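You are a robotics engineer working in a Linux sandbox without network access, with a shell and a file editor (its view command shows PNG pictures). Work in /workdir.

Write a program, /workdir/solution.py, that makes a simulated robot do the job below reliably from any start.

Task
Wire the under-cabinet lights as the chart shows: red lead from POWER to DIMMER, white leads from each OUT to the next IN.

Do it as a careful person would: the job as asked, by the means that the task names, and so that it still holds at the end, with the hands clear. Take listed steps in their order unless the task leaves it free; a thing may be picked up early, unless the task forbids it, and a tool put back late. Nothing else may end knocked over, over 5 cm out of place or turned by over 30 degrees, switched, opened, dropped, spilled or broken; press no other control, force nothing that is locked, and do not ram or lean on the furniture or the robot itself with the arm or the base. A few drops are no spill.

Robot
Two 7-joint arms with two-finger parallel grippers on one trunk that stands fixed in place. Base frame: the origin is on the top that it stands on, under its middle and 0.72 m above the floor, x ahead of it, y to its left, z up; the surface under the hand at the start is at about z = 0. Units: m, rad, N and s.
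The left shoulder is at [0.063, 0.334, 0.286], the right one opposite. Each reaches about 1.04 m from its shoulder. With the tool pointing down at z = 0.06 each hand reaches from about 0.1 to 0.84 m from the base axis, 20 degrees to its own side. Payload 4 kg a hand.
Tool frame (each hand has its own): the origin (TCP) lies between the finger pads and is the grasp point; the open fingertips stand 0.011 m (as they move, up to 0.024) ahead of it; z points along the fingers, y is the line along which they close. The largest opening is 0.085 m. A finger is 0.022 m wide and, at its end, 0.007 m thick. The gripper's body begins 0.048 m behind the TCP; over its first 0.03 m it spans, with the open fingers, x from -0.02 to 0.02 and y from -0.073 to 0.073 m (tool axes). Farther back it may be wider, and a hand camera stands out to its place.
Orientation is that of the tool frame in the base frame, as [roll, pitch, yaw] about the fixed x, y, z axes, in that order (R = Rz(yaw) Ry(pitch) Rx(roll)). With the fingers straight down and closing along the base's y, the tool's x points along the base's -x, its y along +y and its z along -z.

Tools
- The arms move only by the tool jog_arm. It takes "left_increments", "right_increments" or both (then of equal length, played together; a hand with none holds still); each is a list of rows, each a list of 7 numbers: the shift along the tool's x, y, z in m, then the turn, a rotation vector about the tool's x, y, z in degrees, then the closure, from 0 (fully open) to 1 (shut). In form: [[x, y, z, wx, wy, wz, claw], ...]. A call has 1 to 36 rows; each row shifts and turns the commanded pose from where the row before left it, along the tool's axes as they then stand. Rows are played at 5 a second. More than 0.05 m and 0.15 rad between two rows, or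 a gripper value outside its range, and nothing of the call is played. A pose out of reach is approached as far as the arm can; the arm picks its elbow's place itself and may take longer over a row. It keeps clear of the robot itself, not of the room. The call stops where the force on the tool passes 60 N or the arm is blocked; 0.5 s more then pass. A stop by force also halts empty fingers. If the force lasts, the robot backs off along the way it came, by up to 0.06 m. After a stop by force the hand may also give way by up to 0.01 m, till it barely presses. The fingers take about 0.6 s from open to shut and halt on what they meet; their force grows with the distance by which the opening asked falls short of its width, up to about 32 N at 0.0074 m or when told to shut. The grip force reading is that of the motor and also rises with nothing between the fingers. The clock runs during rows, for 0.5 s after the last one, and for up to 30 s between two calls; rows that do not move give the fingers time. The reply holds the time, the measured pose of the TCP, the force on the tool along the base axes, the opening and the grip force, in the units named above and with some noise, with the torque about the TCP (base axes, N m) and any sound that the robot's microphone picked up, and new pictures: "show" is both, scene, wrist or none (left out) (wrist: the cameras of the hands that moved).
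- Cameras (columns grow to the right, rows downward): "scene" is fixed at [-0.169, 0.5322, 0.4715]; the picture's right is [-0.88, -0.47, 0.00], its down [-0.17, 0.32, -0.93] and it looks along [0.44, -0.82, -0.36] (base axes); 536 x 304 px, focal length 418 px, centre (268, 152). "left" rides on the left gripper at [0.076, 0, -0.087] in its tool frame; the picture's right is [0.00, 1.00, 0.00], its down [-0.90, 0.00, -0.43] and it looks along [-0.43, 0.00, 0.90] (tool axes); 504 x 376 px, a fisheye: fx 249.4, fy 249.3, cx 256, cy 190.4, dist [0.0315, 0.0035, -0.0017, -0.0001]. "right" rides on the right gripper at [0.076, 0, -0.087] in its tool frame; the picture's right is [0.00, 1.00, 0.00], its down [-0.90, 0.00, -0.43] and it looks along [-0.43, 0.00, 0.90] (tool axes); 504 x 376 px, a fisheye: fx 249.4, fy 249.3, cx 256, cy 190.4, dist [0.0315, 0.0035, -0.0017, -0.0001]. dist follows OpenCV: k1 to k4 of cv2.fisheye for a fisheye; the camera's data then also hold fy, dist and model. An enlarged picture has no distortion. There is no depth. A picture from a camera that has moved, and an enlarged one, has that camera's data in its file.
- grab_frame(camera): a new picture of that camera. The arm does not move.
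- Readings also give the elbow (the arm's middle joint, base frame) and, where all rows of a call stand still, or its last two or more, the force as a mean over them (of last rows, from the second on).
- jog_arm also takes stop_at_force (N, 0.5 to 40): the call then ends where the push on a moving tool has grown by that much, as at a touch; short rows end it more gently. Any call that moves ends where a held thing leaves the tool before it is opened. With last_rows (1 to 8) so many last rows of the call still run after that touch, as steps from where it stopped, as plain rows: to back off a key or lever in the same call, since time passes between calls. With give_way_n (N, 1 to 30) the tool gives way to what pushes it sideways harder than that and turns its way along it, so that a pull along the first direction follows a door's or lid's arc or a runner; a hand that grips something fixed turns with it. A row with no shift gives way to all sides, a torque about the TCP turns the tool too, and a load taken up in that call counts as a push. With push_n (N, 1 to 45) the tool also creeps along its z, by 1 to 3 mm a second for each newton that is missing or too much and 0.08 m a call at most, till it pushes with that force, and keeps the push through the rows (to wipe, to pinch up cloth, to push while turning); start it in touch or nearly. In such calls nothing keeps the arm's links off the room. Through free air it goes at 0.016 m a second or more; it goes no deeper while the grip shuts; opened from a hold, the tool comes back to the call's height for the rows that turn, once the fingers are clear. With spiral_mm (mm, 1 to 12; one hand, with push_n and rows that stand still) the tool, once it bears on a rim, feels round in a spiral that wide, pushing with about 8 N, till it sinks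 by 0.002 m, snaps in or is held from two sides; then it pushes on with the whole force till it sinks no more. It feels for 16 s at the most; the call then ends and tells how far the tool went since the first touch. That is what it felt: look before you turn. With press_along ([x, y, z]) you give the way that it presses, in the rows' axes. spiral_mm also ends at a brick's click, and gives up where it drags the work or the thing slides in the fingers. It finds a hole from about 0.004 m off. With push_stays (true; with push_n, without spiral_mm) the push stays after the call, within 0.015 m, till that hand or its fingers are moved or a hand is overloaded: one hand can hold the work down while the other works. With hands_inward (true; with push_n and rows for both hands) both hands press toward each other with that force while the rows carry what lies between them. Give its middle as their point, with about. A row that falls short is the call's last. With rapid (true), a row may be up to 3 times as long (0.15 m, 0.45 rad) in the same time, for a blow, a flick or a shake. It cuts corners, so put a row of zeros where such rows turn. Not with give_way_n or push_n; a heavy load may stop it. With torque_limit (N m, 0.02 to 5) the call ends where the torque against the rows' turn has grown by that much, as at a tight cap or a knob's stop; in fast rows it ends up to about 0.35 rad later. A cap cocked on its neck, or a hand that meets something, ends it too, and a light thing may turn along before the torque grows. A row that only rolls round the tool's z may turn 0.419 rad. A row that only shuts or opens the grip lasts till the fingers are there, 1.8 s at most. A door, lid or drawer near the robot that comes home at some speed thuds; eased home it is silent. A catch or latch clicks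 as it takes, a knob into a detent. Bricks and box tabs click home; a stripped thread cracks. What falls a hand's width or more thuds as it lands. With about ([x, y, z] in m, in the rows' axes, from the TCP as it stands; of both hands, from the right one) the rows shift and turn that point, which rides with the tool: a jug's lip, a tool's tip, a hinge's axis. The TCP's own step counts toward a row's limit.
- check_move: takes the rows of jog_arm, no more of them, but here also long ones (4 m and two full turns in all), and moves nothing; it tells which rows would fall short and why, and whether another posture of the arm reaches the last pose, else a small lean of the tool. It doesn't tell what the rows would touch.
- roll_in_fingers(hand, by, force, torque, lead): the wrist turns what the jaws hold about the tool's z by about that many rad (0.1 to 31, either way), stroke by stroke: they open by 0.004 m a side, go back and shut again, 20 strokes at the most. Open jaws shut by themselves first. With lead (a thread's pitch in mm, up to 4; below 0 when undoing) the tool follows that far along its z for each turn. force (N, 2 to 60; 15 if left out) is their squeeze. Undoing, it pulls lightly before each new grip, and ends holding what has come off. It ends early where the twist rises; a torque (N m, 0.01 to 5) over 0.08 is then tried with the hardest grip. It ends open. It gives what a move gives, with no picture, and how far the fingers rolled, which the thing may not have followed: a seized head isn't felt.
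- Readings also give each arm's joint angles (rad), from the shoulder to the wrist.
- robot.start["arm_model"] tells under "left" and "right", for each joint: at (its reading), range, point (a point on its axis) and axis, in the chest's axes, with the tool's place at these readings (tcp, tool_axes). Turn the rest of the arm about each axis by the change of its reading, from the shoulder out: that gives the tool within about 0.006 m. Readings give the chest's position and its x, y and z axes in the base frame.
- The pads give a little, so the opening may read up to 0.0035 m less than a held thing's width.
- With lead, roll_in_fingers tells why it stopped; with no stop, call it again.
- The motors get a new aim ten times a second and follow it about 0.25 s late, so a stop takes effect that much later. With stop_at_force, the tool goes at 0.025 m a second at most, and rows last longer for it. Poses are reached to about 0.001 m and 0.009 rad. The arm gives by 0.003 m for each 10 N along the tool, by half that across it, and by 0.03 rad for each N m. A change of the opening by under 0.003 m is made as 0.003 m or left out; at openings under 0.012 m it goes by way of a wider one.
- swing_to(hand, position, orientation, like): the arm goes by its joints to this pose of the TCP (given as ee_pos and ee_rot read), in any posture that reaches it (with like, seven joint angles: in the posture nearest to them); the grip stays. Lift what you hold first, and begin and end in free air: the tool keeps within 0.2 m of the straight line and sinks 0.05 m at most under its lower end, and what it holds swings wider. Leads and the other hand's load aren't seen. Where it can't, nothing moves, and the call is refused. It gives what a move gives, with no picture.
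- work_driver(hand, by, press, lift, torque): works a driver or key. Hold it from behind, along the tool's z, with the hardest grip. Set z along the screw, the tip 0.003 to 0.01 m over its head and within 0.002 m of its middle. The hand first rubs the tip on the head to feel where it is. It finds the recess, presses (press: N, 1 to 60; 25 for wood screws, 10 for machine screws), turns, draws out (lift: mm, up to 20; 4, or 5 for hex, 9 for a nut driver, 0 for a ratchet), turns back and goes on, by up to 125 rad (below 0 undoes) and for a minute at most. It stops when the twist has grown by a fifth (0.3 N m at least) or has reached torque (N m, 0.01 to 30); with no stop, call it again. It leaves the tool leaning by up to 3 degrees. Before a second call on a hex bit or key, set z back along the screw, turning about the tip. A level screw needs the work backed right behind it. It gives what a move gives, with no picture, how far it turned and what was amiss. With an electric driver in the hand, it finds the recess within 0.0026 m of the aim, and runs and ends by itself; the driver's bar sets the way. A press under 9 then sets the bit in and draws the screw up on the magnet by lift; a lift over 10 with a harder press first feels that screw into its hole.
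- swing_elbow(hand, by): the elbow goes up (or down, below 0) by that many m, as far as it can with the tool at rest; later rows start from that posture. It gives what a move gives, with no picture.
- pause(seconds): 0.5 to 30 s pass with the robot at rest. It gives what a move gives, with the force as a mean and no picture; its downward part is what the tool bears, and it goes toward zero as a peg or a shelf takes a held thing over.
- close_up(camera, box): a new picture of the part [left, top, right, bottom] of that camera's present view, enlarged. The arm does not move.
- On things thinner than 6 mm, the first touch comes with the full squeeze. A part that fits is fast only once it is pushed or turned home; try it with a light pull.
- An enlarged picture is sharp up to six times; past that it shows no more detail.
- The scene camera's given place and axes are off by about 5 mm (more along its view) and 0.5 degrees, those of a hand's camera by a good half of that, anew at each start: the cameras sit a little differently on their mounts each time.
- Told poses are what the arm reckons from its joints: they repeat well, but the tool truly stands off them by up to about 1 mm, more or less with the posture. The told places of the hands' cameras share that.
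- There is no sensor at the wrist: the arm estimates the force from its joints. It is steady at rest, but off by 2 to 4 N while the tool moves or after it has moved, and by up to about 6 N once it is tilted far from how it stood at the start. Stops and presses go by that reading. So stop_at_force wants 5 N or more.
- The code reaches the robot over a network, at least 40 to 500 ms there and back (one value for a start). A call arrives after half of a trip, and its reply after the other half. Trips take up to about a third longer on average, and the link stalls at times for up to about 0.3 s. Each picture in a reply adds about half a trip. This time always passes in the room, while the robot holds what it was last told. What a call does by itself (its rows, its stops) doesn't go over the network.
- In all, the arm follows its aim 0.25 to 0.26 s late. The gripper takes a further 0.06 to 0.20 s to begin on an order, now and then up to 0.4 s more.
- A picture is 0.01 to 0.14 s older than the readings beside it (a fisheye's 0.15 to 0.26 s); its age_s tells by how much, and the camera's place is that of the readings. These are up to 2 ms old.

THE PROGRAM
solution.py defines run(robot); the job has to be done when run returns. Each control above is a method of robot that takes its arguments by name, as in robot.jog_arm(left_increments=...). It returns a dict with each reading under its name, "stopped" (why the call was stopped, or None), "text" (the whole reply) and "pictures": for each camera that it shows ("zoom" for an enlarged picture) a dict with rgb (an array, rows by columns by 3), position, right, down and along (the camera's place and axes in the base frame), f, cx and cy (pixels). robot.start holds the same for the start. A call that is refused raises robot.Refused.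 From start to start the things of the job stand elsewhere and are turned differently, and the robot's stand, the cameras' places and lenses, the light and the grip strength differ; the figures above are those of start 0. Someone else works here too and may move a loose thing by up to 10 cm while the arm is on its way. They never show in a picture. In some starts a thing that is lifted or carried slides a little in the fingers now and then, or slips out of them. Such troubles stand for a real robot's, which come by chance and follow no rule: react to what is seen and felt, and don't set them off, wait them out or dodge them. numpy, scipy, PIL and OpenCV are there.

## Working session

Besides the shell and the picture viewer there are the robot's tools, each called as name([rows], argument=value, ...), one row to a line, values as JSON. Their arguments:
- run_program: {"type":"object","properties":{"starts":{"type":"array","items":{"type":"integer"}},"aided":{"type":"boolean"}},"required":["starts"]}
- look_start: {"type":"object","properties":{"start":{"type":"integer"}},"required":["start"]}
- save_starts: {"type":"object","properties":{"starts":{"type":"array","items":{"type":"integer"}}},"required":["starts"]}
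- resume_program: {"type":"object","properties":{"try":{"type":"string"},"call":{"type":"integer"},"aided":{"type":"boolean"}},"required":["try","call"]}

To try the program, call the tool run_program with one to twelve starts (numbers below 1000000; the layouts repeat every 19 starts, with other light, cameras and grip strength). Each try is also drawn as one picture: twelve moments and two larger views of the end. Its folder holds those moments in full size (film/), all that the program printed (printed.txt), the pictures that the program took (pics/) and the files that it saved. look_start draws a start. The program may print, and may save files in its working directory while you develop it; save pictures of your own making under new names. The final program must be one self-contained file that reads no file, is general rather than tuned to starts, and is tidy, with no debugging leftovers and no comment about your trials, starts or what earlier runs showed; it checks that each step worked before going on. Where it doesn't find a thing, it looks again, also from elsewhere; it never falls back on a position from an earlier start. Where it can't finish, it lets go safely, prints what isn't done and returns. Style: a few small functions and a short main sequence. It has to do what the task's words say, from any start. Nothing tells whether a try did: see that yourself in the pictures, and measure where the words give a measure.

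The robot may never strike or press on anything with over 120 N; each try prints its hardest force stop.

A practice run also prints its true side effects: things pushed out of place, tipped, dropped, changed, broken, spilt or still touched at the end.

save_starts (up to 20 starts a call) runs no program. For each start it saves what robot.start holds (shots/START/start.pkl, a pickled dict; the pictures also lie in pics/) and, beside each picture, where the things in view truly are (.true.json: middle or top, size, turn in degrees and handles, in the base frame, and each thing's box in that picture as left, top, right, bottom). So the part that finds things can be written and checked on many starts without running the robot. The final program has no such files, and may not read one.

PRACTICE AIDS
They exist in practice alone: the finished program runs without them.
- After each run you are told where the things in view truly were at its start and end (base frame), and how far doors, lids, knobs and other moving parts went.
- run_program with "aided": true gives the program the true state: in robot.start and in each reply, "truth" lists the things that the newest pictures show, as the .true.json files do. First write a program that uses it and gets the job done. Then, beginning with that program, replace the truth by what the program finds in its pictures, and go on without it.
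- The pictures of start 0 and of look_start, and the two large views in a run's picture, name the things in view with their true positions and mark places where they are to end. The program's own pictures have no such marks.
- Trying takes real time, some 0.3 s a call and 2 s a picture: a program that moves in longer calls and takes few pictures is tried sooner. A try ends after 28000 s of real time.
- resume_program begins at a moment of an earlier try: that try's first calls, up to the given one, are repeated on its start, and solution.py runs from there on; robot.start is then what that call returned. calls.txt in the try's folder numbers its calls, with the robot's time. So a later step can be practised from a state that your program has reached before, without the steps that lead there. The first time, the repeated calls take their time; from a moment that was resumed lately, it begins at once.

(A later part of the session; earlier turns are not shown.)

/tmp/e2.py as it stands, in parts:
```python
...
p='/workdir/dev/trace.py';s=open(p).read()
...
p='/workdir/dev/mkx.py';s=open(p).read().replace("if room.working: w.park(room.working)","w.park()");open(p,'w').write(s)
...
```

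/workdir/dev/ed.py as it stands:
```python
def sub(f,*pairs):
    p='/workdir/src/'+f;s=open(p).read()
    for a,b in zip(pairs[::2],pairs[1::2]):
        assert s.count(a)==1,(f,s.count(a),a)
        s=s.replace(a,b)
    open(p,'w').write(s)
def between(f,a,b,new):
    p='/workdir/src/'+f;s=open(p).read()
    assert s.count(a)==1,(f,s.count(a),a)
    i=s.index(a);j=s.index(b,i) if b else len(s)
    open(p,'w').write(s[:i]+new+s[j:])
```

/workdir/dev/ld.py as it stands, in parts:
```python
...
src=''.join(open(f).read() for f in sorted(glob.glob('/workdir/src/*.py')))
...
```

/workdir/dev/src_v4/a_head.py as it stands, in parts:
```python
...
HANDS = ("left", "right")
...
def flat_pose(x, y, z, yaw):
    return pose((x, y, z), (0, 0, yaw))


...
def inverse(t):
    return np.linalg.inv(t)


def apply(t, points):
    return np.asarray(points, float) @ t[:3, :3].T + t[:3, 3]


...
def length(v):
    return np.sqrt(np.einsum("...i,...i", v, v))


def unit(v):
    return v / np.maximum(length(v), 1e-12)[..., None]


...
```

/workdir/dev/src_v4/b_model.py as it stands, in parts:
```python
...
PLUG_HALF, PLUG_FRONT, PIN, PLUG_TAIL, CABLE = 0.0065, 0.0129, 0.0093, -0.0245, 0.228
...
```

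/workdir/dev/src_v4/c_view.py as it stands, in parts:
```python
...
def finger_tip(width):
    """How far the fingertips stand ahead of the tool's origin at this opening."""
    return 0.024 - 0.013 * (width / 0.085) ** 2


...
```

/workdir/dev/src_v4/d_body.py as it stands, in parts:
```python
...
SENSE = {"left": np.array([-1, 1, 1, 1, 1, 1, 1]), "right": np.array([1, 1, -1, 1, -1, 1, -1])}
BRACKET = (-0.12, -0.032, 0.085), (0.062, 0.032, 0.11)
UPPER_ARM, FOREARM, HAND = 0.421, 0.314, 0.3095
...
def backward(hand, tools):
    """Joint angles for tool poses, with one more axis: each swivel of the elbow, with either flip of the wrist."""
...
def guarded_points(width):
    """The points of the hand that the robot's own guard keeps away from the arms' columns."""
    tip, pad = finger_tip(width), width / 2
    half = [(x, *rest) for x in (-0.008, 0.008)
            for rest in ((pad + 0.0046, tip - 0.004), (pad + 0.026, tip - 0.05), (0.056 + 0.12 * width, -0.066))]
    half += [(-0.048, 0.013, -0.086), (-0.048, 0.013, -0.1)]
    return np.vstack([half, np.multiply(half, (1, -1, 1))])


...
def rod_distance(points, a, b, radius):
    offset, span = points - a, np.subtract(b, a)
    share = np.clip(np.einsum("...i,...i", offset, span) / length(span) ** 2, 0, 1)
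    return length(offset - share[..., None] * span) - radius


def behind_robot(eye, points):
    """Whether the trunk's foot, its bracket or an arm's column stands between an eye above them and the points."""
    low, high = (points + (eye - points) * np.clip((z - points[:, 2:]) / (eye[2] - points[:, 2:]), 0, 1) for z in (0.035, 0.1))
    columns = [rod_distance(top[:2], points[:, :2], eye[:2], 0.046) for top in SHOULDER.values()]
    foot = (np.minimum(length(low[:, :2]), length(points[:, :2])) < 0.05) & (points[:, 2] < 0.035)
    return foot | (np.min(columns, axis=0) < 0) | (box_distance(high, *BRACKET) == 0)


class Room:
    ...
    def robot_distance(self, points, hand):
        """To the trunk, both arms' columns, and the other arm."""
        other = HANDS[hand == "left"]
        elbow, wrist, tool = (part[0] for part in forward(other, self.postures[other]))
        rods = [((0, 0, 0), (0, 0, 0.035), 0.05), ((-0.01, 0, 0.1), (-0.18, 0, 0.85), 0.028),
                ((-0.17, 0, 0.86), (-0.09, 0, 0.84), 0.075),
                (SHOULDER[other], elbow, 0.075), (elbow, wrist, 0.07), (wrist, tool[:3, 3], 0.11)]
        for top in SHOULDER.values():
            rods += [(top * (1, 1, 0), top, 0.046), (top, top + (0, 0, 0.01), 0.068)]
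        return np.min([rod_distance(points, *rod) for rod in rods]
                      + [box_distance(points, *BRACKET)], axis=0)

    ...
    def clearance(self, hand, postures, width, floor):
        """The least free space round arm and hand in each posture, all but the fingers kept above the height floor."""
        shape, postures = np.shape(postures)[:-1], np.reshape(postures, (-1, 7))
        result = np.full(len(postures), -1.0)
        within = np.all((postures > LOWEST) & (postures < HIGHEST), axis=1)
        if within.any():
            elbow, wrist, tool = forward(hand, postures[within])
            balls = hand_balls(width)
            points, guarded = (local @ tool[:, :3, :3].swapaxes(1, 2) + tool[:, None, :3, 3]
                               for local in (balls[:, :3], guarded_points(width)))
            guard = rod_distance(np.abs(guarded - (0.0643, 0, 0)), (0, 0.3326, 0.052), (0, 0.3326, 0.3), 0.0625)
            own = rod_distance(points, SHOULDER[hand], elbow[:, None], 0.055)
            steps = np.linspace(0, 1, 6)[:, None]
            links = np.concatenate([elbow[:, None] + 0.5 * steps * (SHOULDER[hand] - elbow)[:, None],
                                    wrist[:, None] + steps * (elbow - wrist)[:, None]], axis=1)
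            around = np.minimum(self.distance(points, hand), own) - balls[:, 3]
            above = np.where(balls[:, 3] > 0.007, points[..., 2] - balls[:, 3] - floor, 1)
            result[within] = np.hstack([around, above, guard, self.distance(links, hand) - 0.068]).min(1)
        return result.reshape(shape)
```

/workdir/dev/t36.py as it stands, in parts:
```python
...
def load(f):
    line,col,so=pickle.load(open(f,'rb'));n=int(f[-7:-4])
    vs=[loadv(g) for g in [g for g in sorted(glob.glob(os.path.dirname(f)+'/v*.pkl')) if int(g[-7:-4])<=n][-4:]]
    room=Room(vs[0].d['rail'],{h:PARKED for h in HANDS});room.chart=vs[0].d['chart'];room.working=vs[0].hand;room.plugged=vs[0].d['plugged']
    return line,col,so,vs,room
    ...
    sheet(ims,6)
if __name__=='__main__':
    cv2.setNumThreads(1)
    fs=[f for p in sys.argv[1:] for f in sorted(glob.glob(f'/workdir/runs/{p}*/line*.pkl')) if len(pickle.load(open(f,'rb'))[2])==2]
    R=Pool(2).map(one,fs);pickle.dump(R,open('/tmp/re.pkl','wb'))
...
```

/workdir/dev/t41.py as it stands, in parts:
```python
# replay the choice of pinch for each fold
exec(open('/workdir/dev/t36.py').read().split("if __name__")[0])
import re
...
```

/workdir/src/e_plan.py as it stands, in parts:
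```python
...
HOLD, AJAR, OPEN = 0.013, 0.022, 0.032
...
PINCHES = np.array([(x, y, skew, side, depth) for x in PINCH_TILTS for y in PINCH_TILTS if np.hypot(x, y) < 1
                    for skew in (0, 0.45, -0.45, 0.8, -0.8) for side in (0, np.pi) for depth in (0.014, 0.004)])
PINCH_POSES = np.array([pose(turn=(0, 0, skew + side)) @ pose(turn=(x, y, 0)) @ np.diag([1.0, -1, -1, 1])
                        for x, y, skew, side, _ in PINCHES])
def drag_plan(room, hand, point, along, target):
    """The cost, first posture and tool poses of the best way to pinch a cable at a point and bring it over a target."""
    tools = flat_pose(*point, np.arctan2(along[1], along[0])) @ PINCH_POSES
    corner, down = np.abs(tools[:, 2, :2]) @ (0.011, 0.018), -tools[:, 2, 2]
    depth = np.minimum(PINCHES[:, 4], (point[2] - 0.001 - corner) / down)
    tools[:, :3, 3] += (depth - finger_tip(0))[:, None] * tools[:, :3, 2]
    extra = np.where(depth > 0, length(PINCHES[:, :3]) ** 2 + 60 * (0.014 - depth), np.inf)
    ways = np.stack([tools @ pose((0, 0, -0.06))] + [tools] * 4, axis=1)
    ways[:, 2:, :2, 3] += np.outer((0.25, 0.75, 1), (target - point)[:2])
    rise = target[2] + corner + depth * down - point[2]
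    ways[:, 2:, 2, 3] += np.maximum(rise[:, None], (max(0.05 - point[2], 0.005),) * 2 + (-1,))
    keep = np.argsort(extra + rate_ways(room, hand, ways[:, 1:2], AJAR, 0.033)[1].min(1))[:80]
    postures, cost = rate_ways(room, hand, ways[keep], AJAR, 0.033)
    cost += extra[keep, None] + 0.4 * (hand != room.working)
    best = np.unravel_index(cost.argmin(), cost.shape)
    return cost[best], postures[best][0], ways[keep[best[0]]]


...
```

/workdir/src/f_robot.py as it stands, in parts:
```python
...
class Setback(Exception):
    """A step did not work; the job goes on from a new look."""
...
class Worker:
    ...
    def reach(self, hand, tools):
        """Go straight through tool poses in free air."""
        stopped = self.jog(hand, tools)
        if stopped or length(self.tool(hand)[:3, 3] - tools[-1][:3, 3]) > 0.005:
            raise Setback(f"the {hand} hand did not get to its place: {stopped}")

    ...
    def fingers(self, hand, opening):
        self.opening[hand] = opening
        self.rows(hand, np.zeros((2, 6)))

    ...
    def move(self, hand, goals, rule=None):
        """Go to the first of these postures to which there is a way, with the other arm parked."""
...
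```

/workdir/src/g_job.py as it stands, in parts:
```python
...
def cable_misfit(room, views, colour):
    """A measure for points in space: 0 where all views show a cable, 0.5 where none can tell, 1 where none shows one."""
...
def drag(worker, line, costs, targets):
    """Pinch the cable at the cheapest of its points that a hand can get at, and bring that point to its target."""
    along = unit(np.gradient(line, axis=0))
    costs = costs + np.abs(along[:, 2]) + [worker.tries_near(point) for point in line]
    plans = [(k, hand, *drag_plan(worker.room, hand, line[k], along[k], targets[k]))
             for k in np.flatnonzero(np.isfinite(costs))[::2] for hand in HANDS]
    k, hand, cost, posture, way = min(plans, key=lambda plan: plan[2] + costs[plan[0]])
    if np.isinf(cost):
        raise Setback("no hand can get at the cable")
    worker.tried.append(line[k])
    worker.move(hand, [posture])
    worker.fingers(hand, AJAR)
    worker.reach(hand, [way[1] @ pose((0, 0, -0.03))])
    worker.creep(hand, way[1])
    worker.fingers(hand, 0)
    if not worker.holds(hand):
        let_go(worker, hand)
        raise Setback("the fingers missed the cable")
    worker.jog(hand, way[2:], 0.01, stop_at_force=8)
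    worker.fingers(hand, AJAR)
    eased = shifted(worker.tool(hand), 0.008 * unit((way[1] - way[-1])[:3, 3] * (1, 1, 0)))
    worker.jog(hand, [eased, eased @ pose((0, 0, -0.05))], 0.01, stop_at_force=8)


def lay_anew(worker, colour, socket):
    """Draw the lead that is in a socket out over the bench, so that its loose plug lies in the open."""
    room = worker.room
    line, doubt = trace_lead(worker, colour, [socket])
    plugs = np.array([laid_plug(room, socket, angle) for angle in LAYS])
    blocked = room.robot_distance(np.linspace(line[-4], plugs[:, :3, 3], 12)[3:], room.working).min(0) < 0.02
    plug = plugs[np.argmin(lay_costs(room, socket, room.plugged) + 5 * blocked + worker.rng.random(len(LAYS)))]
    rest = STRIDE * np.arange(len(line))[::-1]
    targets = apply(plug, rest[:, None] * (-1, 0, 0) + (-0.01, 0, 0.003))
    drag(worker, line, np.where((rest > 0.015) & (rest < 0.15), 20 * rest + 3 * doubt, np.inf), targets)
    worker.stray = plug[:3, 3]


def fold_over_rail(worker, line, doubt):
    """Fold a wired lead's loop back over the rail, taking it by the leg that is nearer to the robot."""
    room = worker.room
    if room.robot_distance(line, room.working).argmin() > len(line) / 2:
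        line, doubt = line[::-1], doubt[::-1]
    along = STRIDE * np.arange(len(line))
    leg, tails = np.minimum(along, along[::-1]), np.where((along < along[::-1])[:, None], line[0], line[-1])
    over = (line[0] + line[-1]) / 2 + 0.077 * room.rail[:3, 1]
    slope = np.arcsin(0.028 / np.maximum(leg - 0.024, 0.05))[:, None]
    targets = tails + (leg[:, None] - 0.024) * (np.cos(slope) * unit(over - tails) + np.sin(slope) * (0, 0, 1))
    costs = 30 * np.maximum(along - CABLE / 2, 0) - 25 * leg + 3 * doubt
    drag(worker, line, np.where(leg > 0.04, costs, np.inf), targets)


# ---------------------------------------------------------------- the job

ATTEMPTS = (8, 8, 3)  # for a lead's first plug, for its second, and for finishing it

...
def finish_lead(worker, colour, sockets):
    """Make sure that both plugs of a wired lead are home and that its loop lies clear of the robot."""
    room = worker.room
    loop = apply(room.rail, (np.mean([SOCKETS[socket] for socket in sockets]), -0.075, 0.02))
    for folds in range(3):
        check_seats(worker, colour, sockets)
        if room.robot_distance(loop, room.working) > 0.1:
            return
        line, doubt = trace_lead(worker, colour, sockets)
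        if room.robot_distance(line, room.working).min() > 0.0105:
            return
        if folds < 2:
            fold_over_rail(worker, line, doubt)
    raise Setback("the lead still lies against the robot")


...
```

```bash
cd /workdir && python - <<'EOF'
exec(open('/workdir/dev/ed.py').read())
sub('d_body.py','''keeps away from the arms' columns."""''','''keeps away from the arms' columns and the trunk's foot."""''',
'''def behind_robot(''','''def column_distance(points):
    """To the hull of the nearer arm's column, which is wider than it looks and rounded at its foot."""
    return rod_distance(np.abs(points - (0.0643, 0, 0)), (0, 0.3326, 0.052), (0, 0.3326, 0.3), 0.0515)


def behind_robot(''',
'''            guard = rod_distance(np.abs(guarded - (0.0643, 0, 0)), (0, 0.3326, 0.052), (0, 0.3326, 0.3), 0.0625)
''','''            guard = np.minimum(column_distance(guarded) - 0.011, rod_distance(guarded, *TRUNK_FOOT) - 0.008)
''',
'''BRACKET = (''','''TRUNK_FOOT = (0, 0, 0), (0, 0, 0.035), 0.05
BRACKET = (''',
'''        rods = [((0, 0, 0), (0, 0, 0.035), 0.05), ((-0.01, 0, 0.1), (-0.18, 0, 0.85), 0.028),
                ((-0.17, 0, 0.86), (-0.09, 0, 0.84), 0.075),
''','''        rods = [TRUNK_FOOT, ((-0.01, 0, 0.1), (-0.18, 0, 0.85), 0.028), ((-0.17, 0, 0.86), (-0.09, 0, 0.84), 0.075),
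''')
sub('e_plan.py','for depth in (0.014, 0.004)])','for depth in (0.014, 0.008, 0.004)])',
'''    extra = np.where(depth > 0, length(PINCHES[:, :3]) ** 2 + 60 * (0.014 - depth), np.inf)''',
'''    extra = np.where(depth > 0, length(PINCHES[:, :3]) ** 2 + 0.01 / (np.abs(depth) + 0.002), np.inf)''')
sub('g_job.py','''        if room.robot_distance(line, room.working).min() > 0.0105:''',
'''        if room.robot_distance(line, room.working).min() > 0.009 and column_distance(line).min() > 0.0052:''',
'ATTEMPTS = (8, 8, 3)','ATTEMPTS = (8, 8, 4)')
EOF
cat > dev/t43.py <<'EOF'
# plan folds for recorded touching traces
exec(open('/workdir/dev/t36.py').read().split("if __name__")[0])
class W:
    def tries_near(s,p): return 0
def drag(worker,line,costs,targets):
    t=time.time()
    along = unit(np.gradient(line, axis=0));costs = costs + np.abs(along[:, 2])
    plans = [(k, hand, *drag_plan(worker.room, hand, line[k], along[k], targets[k])) for k in np.flatnonzero(np.isfinite(costs))[::2] for hand in HANDS]
    k, hand, cost, posture, way = min(plans, key=lambda plan: plan[2] + costs[plan[0]])
    return f"k{k} {hand} cost {cost:.1f} depth {24-1e3*apply(inverse(way[1]),line[k])[2]:.0f} z {line[k,2]*1e3:.0f} tilt {way[1][2,:2].round(1)} move {length((way[-1]-way[1])[:3,3])*1e3:.0f} feasible {sum(np.isfinite(p[2]) for p in plans)} cpu {time.time()-t:.1f}"
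exec(src[src.index('def fold_over_rail'):src.index('# ---------------------------------------------------------------- the job')].replace('    drag(','    return drag('))
def one(f):
    line,col,so,vs,room=load(f)
    if len(so)<2 or room.robot_distance(line,'left').min()>0.009 and column_distance(line).min()>0.0052: return
    w=W();w.room=room
    return f[14:]+' '+col+' '+fold_over_rail(w,line,ndimage.uniform_filter1d(cable_misfit(room,vs,col)(line),5))
cv2.setNumThreads(1)
for r in Pool(2).map(one,[f for p in sys.argv[1:] for f in sorted(glob.glob(f'/workdir/runs/{p}*/line*.pkl'))]):
    if r: print(r)
EOF
timeout 570 python dev/t43.py 039 035_start75
```

```text
039_start113/line137.pkl red k7 right cost 1.5 depth 8 z 17 tilt [-0.3  0. ] move 53 feasible 10 cpu 11.0
039_start113/line165.pkl red k7 right cost 0.9 depth 14 z 29 tilt [-0.3  0. ] move 46 feasible 12 cpu 11.1
039_start113/line197.pkl red k9 right cost 1.3 depth 14 z 22 tilt [-0.3  0. ] move 64 feasible 14 cpu 11.2
039_start113/line214.pkl red k7 right cost 1.8 depth 6 z 11 tilt [0.3 0. ] move 61 feasible 12 cpu 11.0
039_start113/line448.pkl white k19 left cost 1.3 depth 14 z 28 tilt [-0.3 -0.3] move 163 feasible 10 cpu 7.4
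039_start116/line231.pkl white k15 right cost 1.7 depth 8 z 34 tilt [ 0.  -0.6] move 95 feasible 10 cpu 5.9
039_start116/line443.pkl white k17 left cost 2.1 depth 14 z 42 tilt [0.  0.6] move 91 feasible 8 cpu 5.7
039_start132/line137.pkl red k7 right cost 1.4 depth 8 z 18 tilt [-0.3  0. ] move 50 feasible 7 cpu 10.7
039_start132/line355.pkl white k19 left cost 1.0 depth 14 z 29 tilt [-0.3 -0.3] move 168 feasible 11 cpu 7.9
039_start38/line141.pkl red k23 right cost 1.7 depth 14 z 54 tilt [ 0.  -0.6] move 127 feasible 10 cpu 11.3
039_start38/line264.pkl white k23 left cost 2.2 depth 8 z 24 tilt [-0.6  0. ] move 128 feasible 8 cpu 6.8
039_start39/line126.pkl red k7 left cost 1.4 depth 8 z 12 tilt [-0.3  0. ] move 60 feasible 13 cpu 11.0
039_start39/line338.pkl white k21 left cost 2.0 depth 8 z 40 tilt [-0.3 -0.3] move 145 feasible 14 cpu 7.1
039_start42/line140.pkl red k29 left cost 2.9 depth 8 z 57 tilt [-0.5  0.5] move 50 feasible 4 cpu 10.6
039_start42/line169.pkl red k7 left cost inf depth 14 z 37 tilt [0. 0.] move 51 feasible 0 cpu 10.9
039_start42/line200.pkl red k31 right cost 2.8 depth 4 z 42 tilt [-0.5 -0.5] move 47 feasible 1 cpu 10.7
039_start42/line456.pkl red k7 left cost inf depth 14 z 36 tilt [0. 0.] move 53 feasible 0 cpu 11.3
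039_start49/line135.pkl red k23 right cost 1.4 depth 14 z 30 tilt [-0.3 -0.3] move 135 feasible 14 cpu 11.1
039_start49/line258.pkl white k31 right cost 3.8 depth 3 z 10 tilt [0.6 0. ] move 61 feasible 1 cpu 5.4
039_start49/line289.pkl white k31 right cost 5.8 depth 1 z 8 tilt [0.6 0. ] move 58 feasible 1 cpu 5.2
039_start49/line320.pkl white k31 right cost 5.7 depth 1 z 8 tilt [0.6 0. ] move 60 feasible 1 cpu 5.1
039_start49/line351.pkl white k19 right cost 1.1 depth 14 z 56 tilt [-0.6  0. ] move 128 feasible 16 cpu 6.1
039_start49/line443.pkl white k19 left cost 1.4 depth 8 z 12 tilt [-0.3  0. ] move 170 feasible 11 cpu 8.1
039_start49/line596.pkl white k19 right cost 1.2 depth 14 z 57 tilt [-0.6  0. ] move 126 feasible 16 cpu 6.0
039_start51/line140.pkl red k7 left cost 1.0 depth 14 z 36 tilt [-0.3  0. ] move 52 feasible 8 cpu 11.2
039_start51/line165.pkl red k23 left cost 1.0 depth 14 z 49 tilt [-0.3  0. ] move 91 feasible 16 cpu 11.6
039_start51/line374.pkl white k19 left cost 2.0 depth 8 z 20 tilt [-0.3 -0.3] move 160 feasible 8 cpu 8.4
039_start97/line231.pkl white k15 right cost 1.9 depth 8 z 35 tilt [ 0.  -0.6] move 96 feasible 7 cpu 5.9
035_start75/line139.pkl red k7 left cost 1.7 depth 8 z 14 tilt [-0.3  0. ] move 62 feasible 7 cpu 11.4
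035_start75/line164.pkl red k7 left cost 1.0 depth 14 z 32 tilt [-0.3  0. ] move 57 feasible 10 cpu 12.4
035_start75/line191.pkl red k7 left cost 1.1 depth 14 z 30 tilt [0.3 0.3] move 53 feasible 14 cpu 12.4
035_start75/line208.pkl red k7 left cost 1.0 depth 14 z 35 tilt [0.3 0.3] move 49 feasible 16 cpu 12.6
```

```bash
cd /workdir && python - <<'EOF'
exec(open('/workdir/dev/ed.py').read())
sub('e_plan.py','for skew in (0, 0.45, -0.45, 0.8, -0.8)','for skew in (0, 0.3, -0.3, 0.6, -0.6)')
EOF
cat > dev/t44.py <<'EOF'
exec(open('/workdir/dev/t36.py').read().split("if __name__")[0])
for a in sys.argv[1:]:
    r,n=a.split(':');line,col,so,vs,room=load(f'/workdir/runs/{r}/line{n}.pkl');t=unit(np.gradient(line,axis=0));print(a)
    for k in list(range(3,13))+list(range(26,36)):
        o=[]
        for dep,wd in ((0.008,AJAR),(0.004,AJAR),(0.004,0.014)):
            tools = flat_pose(*line[k], np.arctan2(t[k][1], t[k][0])) @ PINCH_POSES[::3]
            corner, down = np.abs(tools[:, 2, :2]) @ (0.011, 0.018), -tools[:, 2, 2]
            ok=(line[k,2] - 0.001 - corner) / down>=dep
            tools[:, :3, 3] += (dep - finger_tip(0)) * tools[:, :3, 2]
            o.append(f"{max(np.where(ok,room.clearance(h,backward(h,tools),wd,0.033).max(1),-1).max() for h in HANDS)*1e3:.0f}")
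        print(f"{k}:z{line[k,2]*1e3:.0f}",'/'.join(o),end='; ')
    print()
EOF
python dev/t44.py 039_start42:169 039_start42:456 039_start49:289
```

```text
039_start42:169
3:z28 11/12/11; 4:z30 8/9/8; 5:z33 3/5/4; 6:z38 0/2/2; 7:z42 -3/-1/-2; 8:z47 -5/-1/-2; 9:z51 -6/-3/-4; 10:z54 -7/-4/-5; 11:z58 -8/-5/-6; 12:z62 -8/-4/-6; 26:z58 -10/-6/-7; 27:z54 -10/-6/-7; 28:z50 -9/-5/-7; 29:z45 -7/-4/-5; 30:z41 -4/-1/-2; 31:z37 -3/1/-1; 32:z33 -0/3/2; 33:z29 2/5/4; 34:z26 8/10/9; 35:z24 11/14/14; 
039_start42:456
3:z26 11/12/11; 4:z29 7/8/8; 5:z33 5/6/6; 6:z38 2/3/2; 7:z42 -1/1/-0; 8:z46 -4/-1/-3; 9:z50 -7/-4/-5; 10:z53 -9/-5/-6; 11:z57 -10/-6/-7; 12:z61 -8/-4/-6; 26:z62 -6/-4/-4; 27:z56 -7/-4/-5; 28:z51 -7/-4/-5; 29:z46 -7/-4/-5; 30:z41 -6/-3/-4; 31:z36 -4/-1/-2; 32:z32 -1/2/1; 33:z29 2/4/3; 34:z27 8/10/9; 35:z26 12/15/14; 
039_start49:289
3:z33 -16/-15/-13; 4:z34 -17/-15/-14; 5:z34 -14/-16/-15; 6:z34 -15/-17/-17; 7:z32 -15/-17/-17; 8:z28 -15/-16/-17; 9:z25 -16/-16/-16; 10:z22 -20/-17/-16; 11:z20 -19/-20/-19; 12:z17 -21/-20/-20; 26:z5 -1000/-1000/-1000; 27:z5 -1000/-1000/-1000; 28:z4 -1000/-1000/-1000; 29:z4 -1000/-1000/-1000; 30:z5 -1000/-1000/-1000; 31:z8 -1000/-1000/-1000; 32:z11 -1000/2/1; 33:z15 -7/5/5; 34:z19 6/10/9; 35:z23 10/12/12; 
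```

```bash
cd /workdir && python - <<'EOF'
exec(open('/workdir/dev/ed.py').read())
between('g_job.py','def drag(worker','    worker.move(hand, [posture])\n    worker.fingers(hand, AJAR)\n    worker.reach(hand, [way[1]','''def best_drag(worker, line, costs, targets):
    """The hand, first posture and tool poses for bringing the cheapest of a cable's points to its target."""
    along = unit(np.gradient(line, axis=0))
    costs = costs + np.abs(along[:, 2]) + [worker.tries_near(point) for point in line]
    least, best = np.inf, None
    for k, hand in itertools.product(np.argsort(costs), HANDS):
        if costs[k] + 1 < least:
            cost, posture, way = drag_plan(worker.room, hand, line[k], along[k], targets[k])
            if costs[k] + cost < least:
                least, point, best = costs[k] + cost, line[k], (hand, posture, way)
    if best is None:
        raise Setback("no hand can get at the cable")
    worker.tried.append(point)
    return best


def drag(worker, hand, posture, way):
    """Pinch a cable, draw it along a way, and let it go."""
''')
sub('g_job.py','''    drag(worker, line, np.where((rest > 0.015) & (rest < 0.15), 20 * rest + 3 * doubt, np.inf), targets)
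''','''    costs = np.where((rest > 0.015) & (rest < 0.15), 20 * rest + 3 * doubt, np.inf)
    drag(worker, *best_drag(worker, line, costs, targets))
''',
'''    slope = np.arcsin(0.028 / np.maximum(leg - 0.024, 0.05))[:, None]
    targets = tails + (leg[:, None] - 0.024) * (np.cos(slope) * unit(over - tails) + np.sin(slope) * (0, 0, 1))
    costs = 30 * np.maximum(along - CABLE / 2, 0) - 25 * leg + 3 * doubt
    drag(worker, line, np.where(leg > 0.04, costs, np.inf), targets)
''','''    up = np.minimum(0.3 * leg, 0.028)
    back = np.sqrt(np.maximum((leg - 0.024) ** 2 - up ** 2, 0))
    targets = tails + back[:, None] * unit(over - tails) + np.outer(up, (0, 0, 1))
    costs = np.where(leg > 0.028, 30 * np.maximum(along - CABLE / 2, 0) - 30 * leg + 3 * doubt, np.inf)
    drag(worker, *best_drag(worker, line, costs, targets))
''')
s=open('dev/t43.py').read()
i=s.index('def drag(');j=s.index('exec(src')
s=s[:i]+'''def drag(worker,hand,posture,way):
    p=worker.tried[-1];k=length(worker.line-p).argmin()
    return f"k{k} {hand} depth {24-1e3*apply(inverse(way[1]),p)[2]:.0f} z {p[2]*1e3:.0f} tilt {way[1][2,:2].round(1)} move {length((way[-1]-way[1])[:3,3])*1e3:.0f} cpu {time.time()-worker.t:.0f}"
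'''+s[j:].replace("w.room=room","w.room=room;w.tried=[];w.line=line;w.t=time.time()")
open('dev/t43.py','w').write(s)
EOF
timeout 570 python dev/t43.py 039 035_start75 | sed 's/039_start//; s/.line/:/; s/.pkl//'
```

```text
113:137 red k5 right depth 14 z 22 tilt [-0.3  0. ] move 40 cpu 21
113:165 red k9 right depth 14 z 21 tilt [-0.3  0. ] move 64 cpu 18
113:197 red k9 right depth 14 z 22 tilt [-0.3  0. ] move 64 cpu 17
113:214 red k33 right depth 12 z 16 tilt [-0.3  0. ] move 42 cpu 25
113:448 white k19 left depth 14 z 28 tilt [-0.3 -0.3] move 163 cpu 4
116:231 white k21 right depth 8 z 39 tilt [0.  0.6] move 95 cpu 6
116:443 white k22 right depth 8 z 41 tilt [ 0.  -0.6] move 89 cpu 6
132:137 red k5 right depth 14 z 24 tilt [-0.3  0. ] move 37 cpu 19
132:355 white k19 left depth 14 z 29 tilt [-0.3 -0.3] move 168 cpu 1
38:141 red k24 right depth 14 z 52 tilt [0.  0.3] move 121 cpu 18
38:264 white k15 left depth 8 z 24 tilt [-0.3 -0.3] move 130 cpu 13
39:126 red k5 left depth 14 z 18 tilt [-0.3  0. ] move 43 cpu 24
39:338 white k16 left depth 14 z 34 tilt [-0.3 -0.3] move 142 cpu 11
42:140 red k5 right depth 14 z 30 tilt [-0.3 -0.3] move 39 cpu 19
42:169 red k33 right depth 8 z 29 tilt [-0.3  0. ] move 33 cpu 25
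42:200 red k33 right depth 14 z 26 tilt [-0.3  0. ] move 39 cpu 24
42:456 red k33 right depth 8 z 29 tilt [-0.3 -0.3] move 37 cpu 25
49:135 red k16 right depth 14 z 34 tilt [-0.3  0. ] move 139 cpu 9
49:258 white k33 right depth 4 z 18 tilt [0.  0.6] move 40 cpu 14
49:289 white k32 right depth 5 z 11 tilt [0.6 0. ] move 48 cpu 13
49:320 white k32 right depth 4 z 11 tilt [0.6 0. ] move 49 cpu 14
49:351 white k19 right depth 14 z 56 tilt [-0.6  0. ] move 128 cpu 1
49:443 white k19 left depth 8 z 12 tilt [-0.3  0. ] move 170 cpu 3
49:596 white k19 right depth 14 z 57 tilt [-0.6  0. ] move 126 cpu 2
51:140 red k31 left depth 14 z 36 tilt [-0.3  0. ] move 52 cpu 15
51:165 red k22 left depth 14 z 45 tilt [-0.3  0. ] move 102 cpu 5
51:374 white k19 left depth 11 z 20 tilt [-0.3 -0.3] move 161 cpu 4
97:231 white k23 right depth 8 z 35 tilt [ 0.  -0.6] move 96 cpu 6
035_start75:139 red k5 left depth 14 z 19 tilt [0.3 0. ] move 43 cpu 12
035_start75:164 red k33 left depth 14 z 29 tilt [-0.3  0. ] move 37 cpu 5
035_start75:191 red k8 left depth 14 z 29 tilt [0.3 0.3] move 62 cpu 6
035_start75:208 red k9 left depth 14 z 29 tilt [0.3 0.3] move 68 cpu 10
```

```bash
cd /workdir && python - <<'EOF'
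exec(open('/workdir/dev/ed.py').read())
sub('g_job.py','- 30 * leg + 3 * doubt','+ 0.17 / (leg + 0.001) + 3 * doubt')
sub('d_body.py','rod_distance(guarded, *TRUNK_FOOT) - 0.008)','length(guarded - TRUNK_FOOT[1]) - 0.058)')
EOF
timeout 570 python dev/t43.py 039_start113 039_start132 039_start39 039_start42 035_start75 | sed 's/039_start//; s/.line/:/; s/.pkl//' | grep red; dev/build.sh
```

```text
113:137 red k7 right depth 8 z 17 tilt [-0.3  0. ] move 53 cpu 20
113:165 red k9 right depth 14 z 21 tilt [-0.3  0. ] move 64 cpu 16
113:197 red k9 right depth 14 z 22 tilt [-0.3  0. ] move 64 cpu 16
113:214 red k31 right depth 6 z 11 tilt [-0.3  0. ] move 61 cpu 22
132:137 red k8 right depth 8 z 13 tilt [-0.3  0. ] move 60 cpu 21
39:126 red k24 left depth 3 z 7 tilt [-0.3  0. ] move 137 cpu 19
42:140 red k5 right depth 14 z 30 tilt [-0.3 -0.3] move 39 cpu 21
42:169 red k33 right depth 8 z 29 tilt [-0.3  0. ] move 33 cpu 24
42:200 red k33 right depth 14 z 26 tilt [-0.3  0. ] move 39 cpu 25
42:456 red k33 right depth 8 z 29 tilt [-0.3  0. ] move 34 cpu 24
035_start75:139 red k7 left depth 8 z 14 tilt [-0.3  0. ] move 62 cpu 17
035_start75:164 red k30 left depth 14 z 35 tilt [-0.3  0. ] move 67 cpu 15
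035_start75:191 red k9 left depth 14 z 29 tilt [-0.3 -0.3] move 70 cpu 8
035_start75:208 red k10 left depth 14 z 29 tilt [0.3 0.3] move 78 cpu 8
1744 solution.py
```

run_program(starts=[68,87,61,80,151,57,58,70,135])

```text
start 68: the program ran to its end; ended at 1276 s after 733 calls; force stops 0; side effects: none; picture: runs/040_start68/film.png
truly, at the start (base frame, m): red lead middle [0.297, -0.322, 0.003]; red plug middle [0.298, -0.19, 0.007], turned -31.0 degrees; red plug middle [0.297, -0.454, 0.007], turned -15.0 degrees; white lead middle [0.266, 0.089, 0.003]; white plug middle [0.242, 0.219, 0.007], turned -11.0 degrees; white plug middle [0.29, -0.041, 0.007], turned -28.0 degrees; white lead middle [0.311, 0.009, 0.003]; white plug middle [0.317, 0.141, 0.007], turned -24.0 degrees; white plug middle [0.306, -0.122, 0.007], turned -41.0 degrees; white lead middle [0.366, -0.253, 0.003]; white plug middle [0.354, -0.122, 0.007], turned -16.0 degrees; white plug middle [0.379, -0.384, 0.007], turned -33.0 degrees; wiring chart middle [0.576, -0.183, 0.133], turned -89.0 degrees
truly, at the end (base frame, m): red lead middle [0.128, 0.053, 0.051]; red plug middle [0.127, 0.092, 0.026], turned 179.0 degrees; red plug middle [0.133, 0.006, 0.025], turned -42.0 degrees; white lead middle [0.073, -0.106, 0.013]; white plug middle [0.136, -0.048, 0.025], turned -75.0 degrees; white plug middle [0.142, -0.129, 0.025], turned 142.0 degrees; white lead middle [0.133, -0.379, 0.052]; white plug middle [0.158, -0.398, 0.026], turned 97.0 degrees; white plug middle [0.152, -0.317, 0.025], turned -87.0 degrees; white lead middle [0.131, -0.229, 0.049]; white plug middle [0.145, -0.183, 0.025], turned -86.0 degrees; white plug middle [0.15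, -0.263, 0.025], turned 93.0 degrees
setback: the lead still lies against the robot
setback: the fingers missed the cable
END t 1276.2 calls 733 plugged 8

start 87: the program ran to its end; ended at 1452 s after 743 calls; force stops 0; side effects: none; picture: runs/040_start87/film.png
truly, at the start (base frame, m): red lead middle [0.297, -0.322, 0.003]; red plug middle [0.298, -0.19, 0.007], turned -31.0 degrees; red plug middle [0.297, -0.454, 0.007], turned -15.0 degrees; white lead middle [0.266, 0.089, 0.003]; white plug middle [0.242, 0.219, 0.007], turned -11.0 degrees; white plug middle [0.29, -0.041, 0.007], turned -28.0 degrees; white lead middle [0.311, 0.009, 0.003]; white plug middle [0.317, 0.141, 0.007], turned -24.0 degrees; white plug middle [0.306, -0.122, 0.007], turned -41.0 degrees; white lead middle [0.366, -0.253, 0.003]; white plug middle [0.354, -0.122, 0.007], turned -16.0 degrees; white plug middle [0.379, -0.384, 0.007], turned -33.0 degrees; wiring chart middle [0.576, -0.183, 0.133], turned -89.0 degrees
truly, at the end (base frame, m): red plug middle [0.132, 0.006, 0.025], turned 34.0 degrees; white lead middle [0.073, -0.106, 0.012]; white plug middle [0.136, -0.048, 0.025], turned -74.0 degrees; white plug middle [0.142, -0.129, 0.025], turned 123.0 degrees; white lead middle [0.149, -0.371, 0.055]; white plug middle [0.159, -0.398, 0.026], turned 99.0 degrees; white plug middle [0.152, -0.317, 0.025], turned -87.0 degrees; white lead middle [0.149, -0.221, 0.05]; white plug middle [0.145, -0.183, 0.026], turned -95.0 degrees; white plug middle [0.15, -0.263, 0.026], turned 82.0 degrees
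setback: no hand can get at the cable
setback: the fingers missed the cable
setback: the fingers missed the cable
setback: the fingers missed the cable
END t 1451.9 calls 743 plugged 8

start 61: the program ran to its end; ended at 684 s after 424 calls; force stops 0; side effects: none; picture: runs/040_start61/film.png
truly, at the start (base frame, m): red lead middle [0.422, -0.135, 0.003]; red plug middle [0.341, -0.031, 0.007], turned 7.0 degrees; red plug middle [0.503, -0.238, 0.007], turned 23.0 degrees; white lead middle [0.223, 0.147, 0.003]; white plug middle [0.144, 0.251, 0.007], turned 16.0 degrees; white plug middle [0.304, 0.042, 0.007], turned -1.0 degrees; white lead middle [0.282, 0.146, 0.003]; white plug middle [0.209, 0.255, 0.007], turned 12.0 degrees; white plug middle [0.356, 0.037, 0.007], turned -5.0 degrees; white lead middle [0.495, -0.09, 0.003]; white plug middle [0.415, 0.014, 0.007], turned 16.0 degrees; white plug middle [0.576, -0.194, 0.007], turned -1.0 degrees; wiring chart middle [0.493, 0.14, 0.133], turned -49.0 degrees
truly, at the end (base frame, m): red lead middle [0.055, 0.049, 0.027]; red plug middle [0.06, 0.096, 0.025], turned 7.0 degrees; red plug middle [0.113, 0.028, 0.024], turned -141.0 degrees; white lead middle [0.123, -0.097, 0.013]; white plug middle [0.196, -0.078, 0.025], turned 54.0 degrees; white plug middle [0.146, -0.014, 0.025], turned -139.0 degrees; white lead middle [0.206, -0.202, 0.022]; white plug middle [0.279, -0.184, 0.025], turned -166.0 degrees; white plug middle [0.229, -0.12, 0.025], turned -152.0 degrees; white lead middle [0.287, -0.308, 0.013]; white plug middle [0.313, -0.226, 0.025], turned 36.0 degrees; white plug middle [0.363, -0.29, 0.025], turned -35.0 degrees
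END t 683.8 calls 424 plugged 8

start 80: the program ran to its end; ended at 1328 s after 677 calls; force stops 0; side effects: none; picture: runs/040_start80/film.png
truly, at the start (base frame, m): red lead middle [0.422, -0.135, 0.003]; red plug middle [0.341, -0.031, 0.007], turned 7.0 degrees; red plug middle [0.503, -0.238, 0.007], turned 23.0 degrees; white lead middle [0.223, 0.147, 0.003]; white plug middle [0.144, 0.251, 0.007], turned 16.0 degrees; white plug middle [0.304, 0.042, 0.007], turned -1.0 degrees; white lead middle [0.282, 0.146, 0.003]; white plug middle [0.209, 0.255, 0.007], turned 12.0 degrees; white plug middle [0.356, 0.037, 0.007], turned -5.0 degrees; white lead middle [0.495, -0.09, 0.003]; white plug middle [0.415, 0.014, 0.007], turned 16.0 degrees; white plug middle [0.576, -0.194, 0.007], turned -1.0 degrees; wiring chart middle [0.493, 0.14, 0.133], turned -49.0 degrees
truly, at the end (base frame, m): red lead middle [0.079, 0.054, 0.057]; red plug middle [0.059, 0.095, 0.026], turned -159.0 degrees; red plug middle [0.112, 0.029, 0.026], turned -24.0 degrees; white lead middle [0.124, -0.098, 0.012]; white plug middle [0.196, -0.078, 0.024], turned 19.0 degrees; white plug middle [0.146, -0.014, 0.025], turned -128.0 degrees; white lead middle [0.208, -0.203, 0.021]; white plug middle [0.28, -0.184, 0.025], turned -147.0 degrees; white plug middle [0.23, -0.12, 0.025], turned 114.0 degrees; white lead middle [0.287, -0.308, 0.013]; white plug middle [0.313, -0.226, 0.025], turned -132.0 degrees; white plug middle [0.363, -0.29, 0.025], turned 71.0 degrees
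setback: the fingers missed the cable
setback: the lead still lies against the robot
setback: the lead still lies against the robot
END t 1327.8 calls 677 plugged 8

start 151: the program ran to its end; ended at 964 s after 503 calls; force stops 0; side effects: none; picture: runs/040_start151/film.png
truly, at the start (base frame, m): red lead middle [0.319, -0.393, 0.003]; red plug middle [0.293, -0.264, 0.007], turned -19.0 degrees; red plug middle [0.346, -0.522, 0.007], turned -3.0 degrees; white lead middle [0.296, -0.062, 0.003]; white plug middle [0.293, 0.07, 0.007], turned -20.0 degrees; white plug middle [0.3, -0.194, 0.007], turned -37.0 degrees; white lead middle [0.368, 0.002, 0.003]; white plug middle [0.404, 0.129, 0.007], turned -37.0 degrees; white plug middle [0.333, -0.125, 0.007], turned -54.0 degrees; white lead middle [0.364, -0.337, 0.003]; white plug middle [0.339, -0.208, 0.007], turned -11.0 degrees; white plug middle [0.389, -0.467, 0.007], turned -28.0 degrees; wiring chart middle [0.501, -0.217, 0.133], turned -84.0 degrees
truly, at the end (base frame, m): red lead middle [0.104, -0.008, 0.03]; red plug middle [0.124, 0.057, 0.025], turned -82.0 degrees; red plug middle [0.134, -0.028, 0.025], turned 18.0 degrees; white lead middle [0.157, -0.255, 0.055]; white plug middle [0.164, -0.296, 0.025], turned -89.0 degrees; white plug middle [0.155, -0.216, 0.025], turned 96.0 degrees; white lead middle [0.076, -0.141, 0.013]; white plug middle [0.14, -0.082, 0.025], turned -120.0 degrees; white plug middle [0.149, -0.162, 0.025], turned 106.0 degrees; white lead middle [0.106, -0.403, 0.012]; white plug middle [0.171, -0.35, 0.025], turned 97.0 degrees; white plug middle [0.18, -0.43, 0.025], turned -84.0 degrees
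setback: no free way for the left arm
END t 963.9 calls 503 plugged 8

start 57: the program ran to its end; ended at 1021 s after 553 calls; force stops 0; side effects: none; picture: runs/040_start57/film.png
truly, at the start (base frame, m): red lead middle [0.319, -0.402, 0.003]; red plug middle [0.299, -0.272, 0.007], turned -22.0 degrees; red plug middle [0.339, -0.532, 0.007], turned -6.0 degrees; white lead middle [0.238, 0.029, 0.003]; white plug middle [0.212, 0.158, 0.007], turned -10.0 degrees; white plug middle [0.264, -0.101, 0.007], turned -27.0 degrees; white lead middle [0.336, -0.031, 0.003]; white plug middle [0.343, 0.1, 0.007], turned -25.0 degrees; white plug middle [0.329, -0.163, 0.007], turned -42.0 degrees; white lead middle [0.372, -0.357, 0.003]; white plug middle [0.343, -0.228, 0.007], turned -9.0 degrees; white plug middle [0.401, -0.485, 0.007], turned -26.0 degrees; wiring chart middle [0.509, -0.156, 0.133], turned -95.0 degrees
truly, at the end (base frame, m): red lead middle [0.098, -0.014, 0.056]; red plug middle [0.109, -0.042, 0.025], turned -134.0 degrees; red plug middle [0.098, 0.043, 0.025], turned 13.0 degrees; white lead middle [0.127, -0.273, 0.066]; white plug middle [0.144, -0.309, 0.025], turned -86.0 degrees; white plug middle [0.134, -0.23, 0.026], turned -20.0 degrees; white lead middle [0.087, -0.418, 0.011]; white plug middle [0.151, -0.363, 0.025], turned 98.0 degrees; white plug middle [0.161, -0.443, 0.024], turned -95.0 degrees; white lead middle [0.053, -0.155, 0.012]; white plug middle [0.116, -0.096, 0.024], turned -76.0 degrees; white plug middle [0.127, -0.176, 0.025], turned -174.0 degrees
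END t 1020.8 calls 553 plugged 8

start 58: the program ran to its end; ended at 749 s after 462 calls; force stops 0; side effects: none; picture: runs/040_start58/film.png
truly, at the start (base frame, m): red lead middle [0.292, -0.383, 0.003]; red plug middle [0.286, -0.251, 0.007], turned -29.0 degrees; red plug middle [0.297, -0.514, 0.007], turned -13.0 degrees; white lead middle [0.292, -0.034, 0.003]; white plug middle [0.295, 0.098, 0.007], turned -23.0 degrees; white plug middle [0.289, -0.166, 0.007], turned -40.0 degrees; white lead middle [0.393, -0.109, 0.003]; white plug middle [0.392, 0.023, 0.007], turned -21.0 degrees; white plug middle [0.395, -0.24, 0.007], turned -38.0 degrees; white lead middle [0.344, -0.326, 0.003]; white plug middle [0.34, -0.195, 0.007], turned -20.0 degrees; white plug middle [0.349, -0.458, 0.007], turned -37.0 degrees; wiring chart middle [0.553, -0.201, 0.133], turned -80.0 degrees
truly, at the end (base frame, m): red lead middle [0.115, -0.028, 0.038]; red plug middle [0.149, 0.03, 0.025], turned -26.0 degrees; red plug middle [0.15, -0.056, 0.026], turned -2.0 degrees; white lead middle [0.083, -0.161, 0.014]; white plug middle [0.153, -0.191, 0.025], turned 152.0 degrees; white plug middle [0.151, -0.11, 0.025], turned 134.0 degrees; white lead middle [0.087, -0.429, 0.012]; white plug middle [0.156, -0.38, 0.025], turned 91.0 degrees; white plug middle [0.158, -0.461, 0.025], turned -89.0 degrees; white lead middle [0.117, -0.26, 0.029]; white plug middle [0.154, -0.245, 0.025], turned -88.0 degrees; white plug middle [0.155, -0.326, 0.025], turned 89.0 degrees
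END t 749.4 calls 462 plugged 8

start 70: the program ran to its end; ended at 970 s after 540 calls; force stops 0; side effects: none; picture: runs/040_start70/film.png
truly, at the start (base frame, m): red lead middle [0.349, -0.372, 0.003]; red plug middle [0.332, -0.241, 0.007], turned -24.0 degrees; red plug middle [0.366, -0.503, 0.007], turned -8.0 degrees; white lead middle [0.267, 0.043, 0.003]; white plug middle [0.237, 0.171, 0.007], turned -8.0 degrees; white plug middle [0.298, -0.085, 0.007], turned -25.0 degrees; white lead middle [0.326, 0.022, 0.003]; white plug middle [0.305, 0.152, 0.007], turned -12.0 degrees; white plug middle [0.348, -0.108, 0.007], turned -29.0 degrees; white lead middle [0.393, -0.355, 0.003]; white plug middle [0.372, -0.225, 0.007], turned -12.0 degrees; white plug middle [0.415, -0.485, 0.007], turned -29.0 degrees; wiring chart middle [0.499, 0.006, 0.133], turned -87.0 degrees
truly, at the end (base frame, m): red lead middle [0.102, 0.02, 0.05]; red plug middle [0.127, 0.072, 0.025], turned 60.0 degrees; red plug middle [0.142, -0.013, 0.026], turned -7.0 degrees; white lead middle [0.173, -0.239, 0.056]; white plug middle [0.188, -0.279, 0.025], turned -81.0 degrees; white plug middle [0.174, -0.199, 0.026], turned 91.0 degrees; white lead middle [0.136, -0.392, 0.011]; white plug middle [0.211, -0.412, 0.024], turned 88.0 degrees; white plug middle [0.197, -0.332, 0.025], turned 101.0 degrees; white lead middle [0.099, -0.135, 0.014]; white plug middle [0.165, -0.146, 0.025], turned -179.0 degrees; white plug middle [0.15, -0.066, 0.026], turned 9.0 degrees
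END t 970.2 calls 540 plugged 8

start 135: the program ran to its end; ended at 855 s after 512 calls; force stops 0; side effects: none; picture: runs/040_start135/film.png
truly, at the start (base frame, m): red lead middle [0.3, -0.405, 0.003]; red plug middle [0.299, -0.273, 0.007], turned -30.0 degrees; red plug middle [0.302, -0.536, 0.007], turned -14.0 degrees; white lead middle [0.264, -0.07, 0.003]; white plug middle [0.264, 0.062, 0.007], turned -22.0 degrees; white plug middle [0.264, -0.202, 0.007], turned -39.0 degrees; white lead middle [0.325, -0.038, 0.003]; white plug middle [0.33, 0.094, 0.007], turned -24.0 degrees; white plug middle [0.32, -0.17, 0.007], turned -41.0 degrees; white lead middle [0.347, -0.442, 0.003]; white plug middle [0.351, -0.31, 0.007], turned -23.0 degrees; white plug middle [0.344, -0.573, 0.007], turned -40.0 degrees; wiring chart middle [0.508, -0.227, 0.133], turned -83.0 degrees
truly, at the end (base frame, m): red lead middle [0.056, -0.063, 0.012]; red plug middle [0.125, -0.086, 0.025], turned 5.0 degrees; red plug middle [0.118, 0.0, 0.025], turned 64.0 degrees; white lead middle [0.065, -0.198, 0.014]; white plug middle [0.13, -0.14, 0.025], turned -85.0 degrees; white plug middle [0.136, -0.22, 0.025], turned 93.0 degrees; white lead middle [0.136, -0.334, 0.039]; white plug middle [0.141, -0.274, 0.025], turned 49.0 degrees; white plug middle [0.147, -0.355, 0.025], turned -86.0 degrees; white lead middle [0.084, -0.461, 0.012]; white plug middle [0.15, -0.409, 0.024], turned 83.0 degrees; white plug middle [0.158, -0.49, 0.025], turned -85.0 degrees
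END t 854.5 calls 512 plugged 8
```

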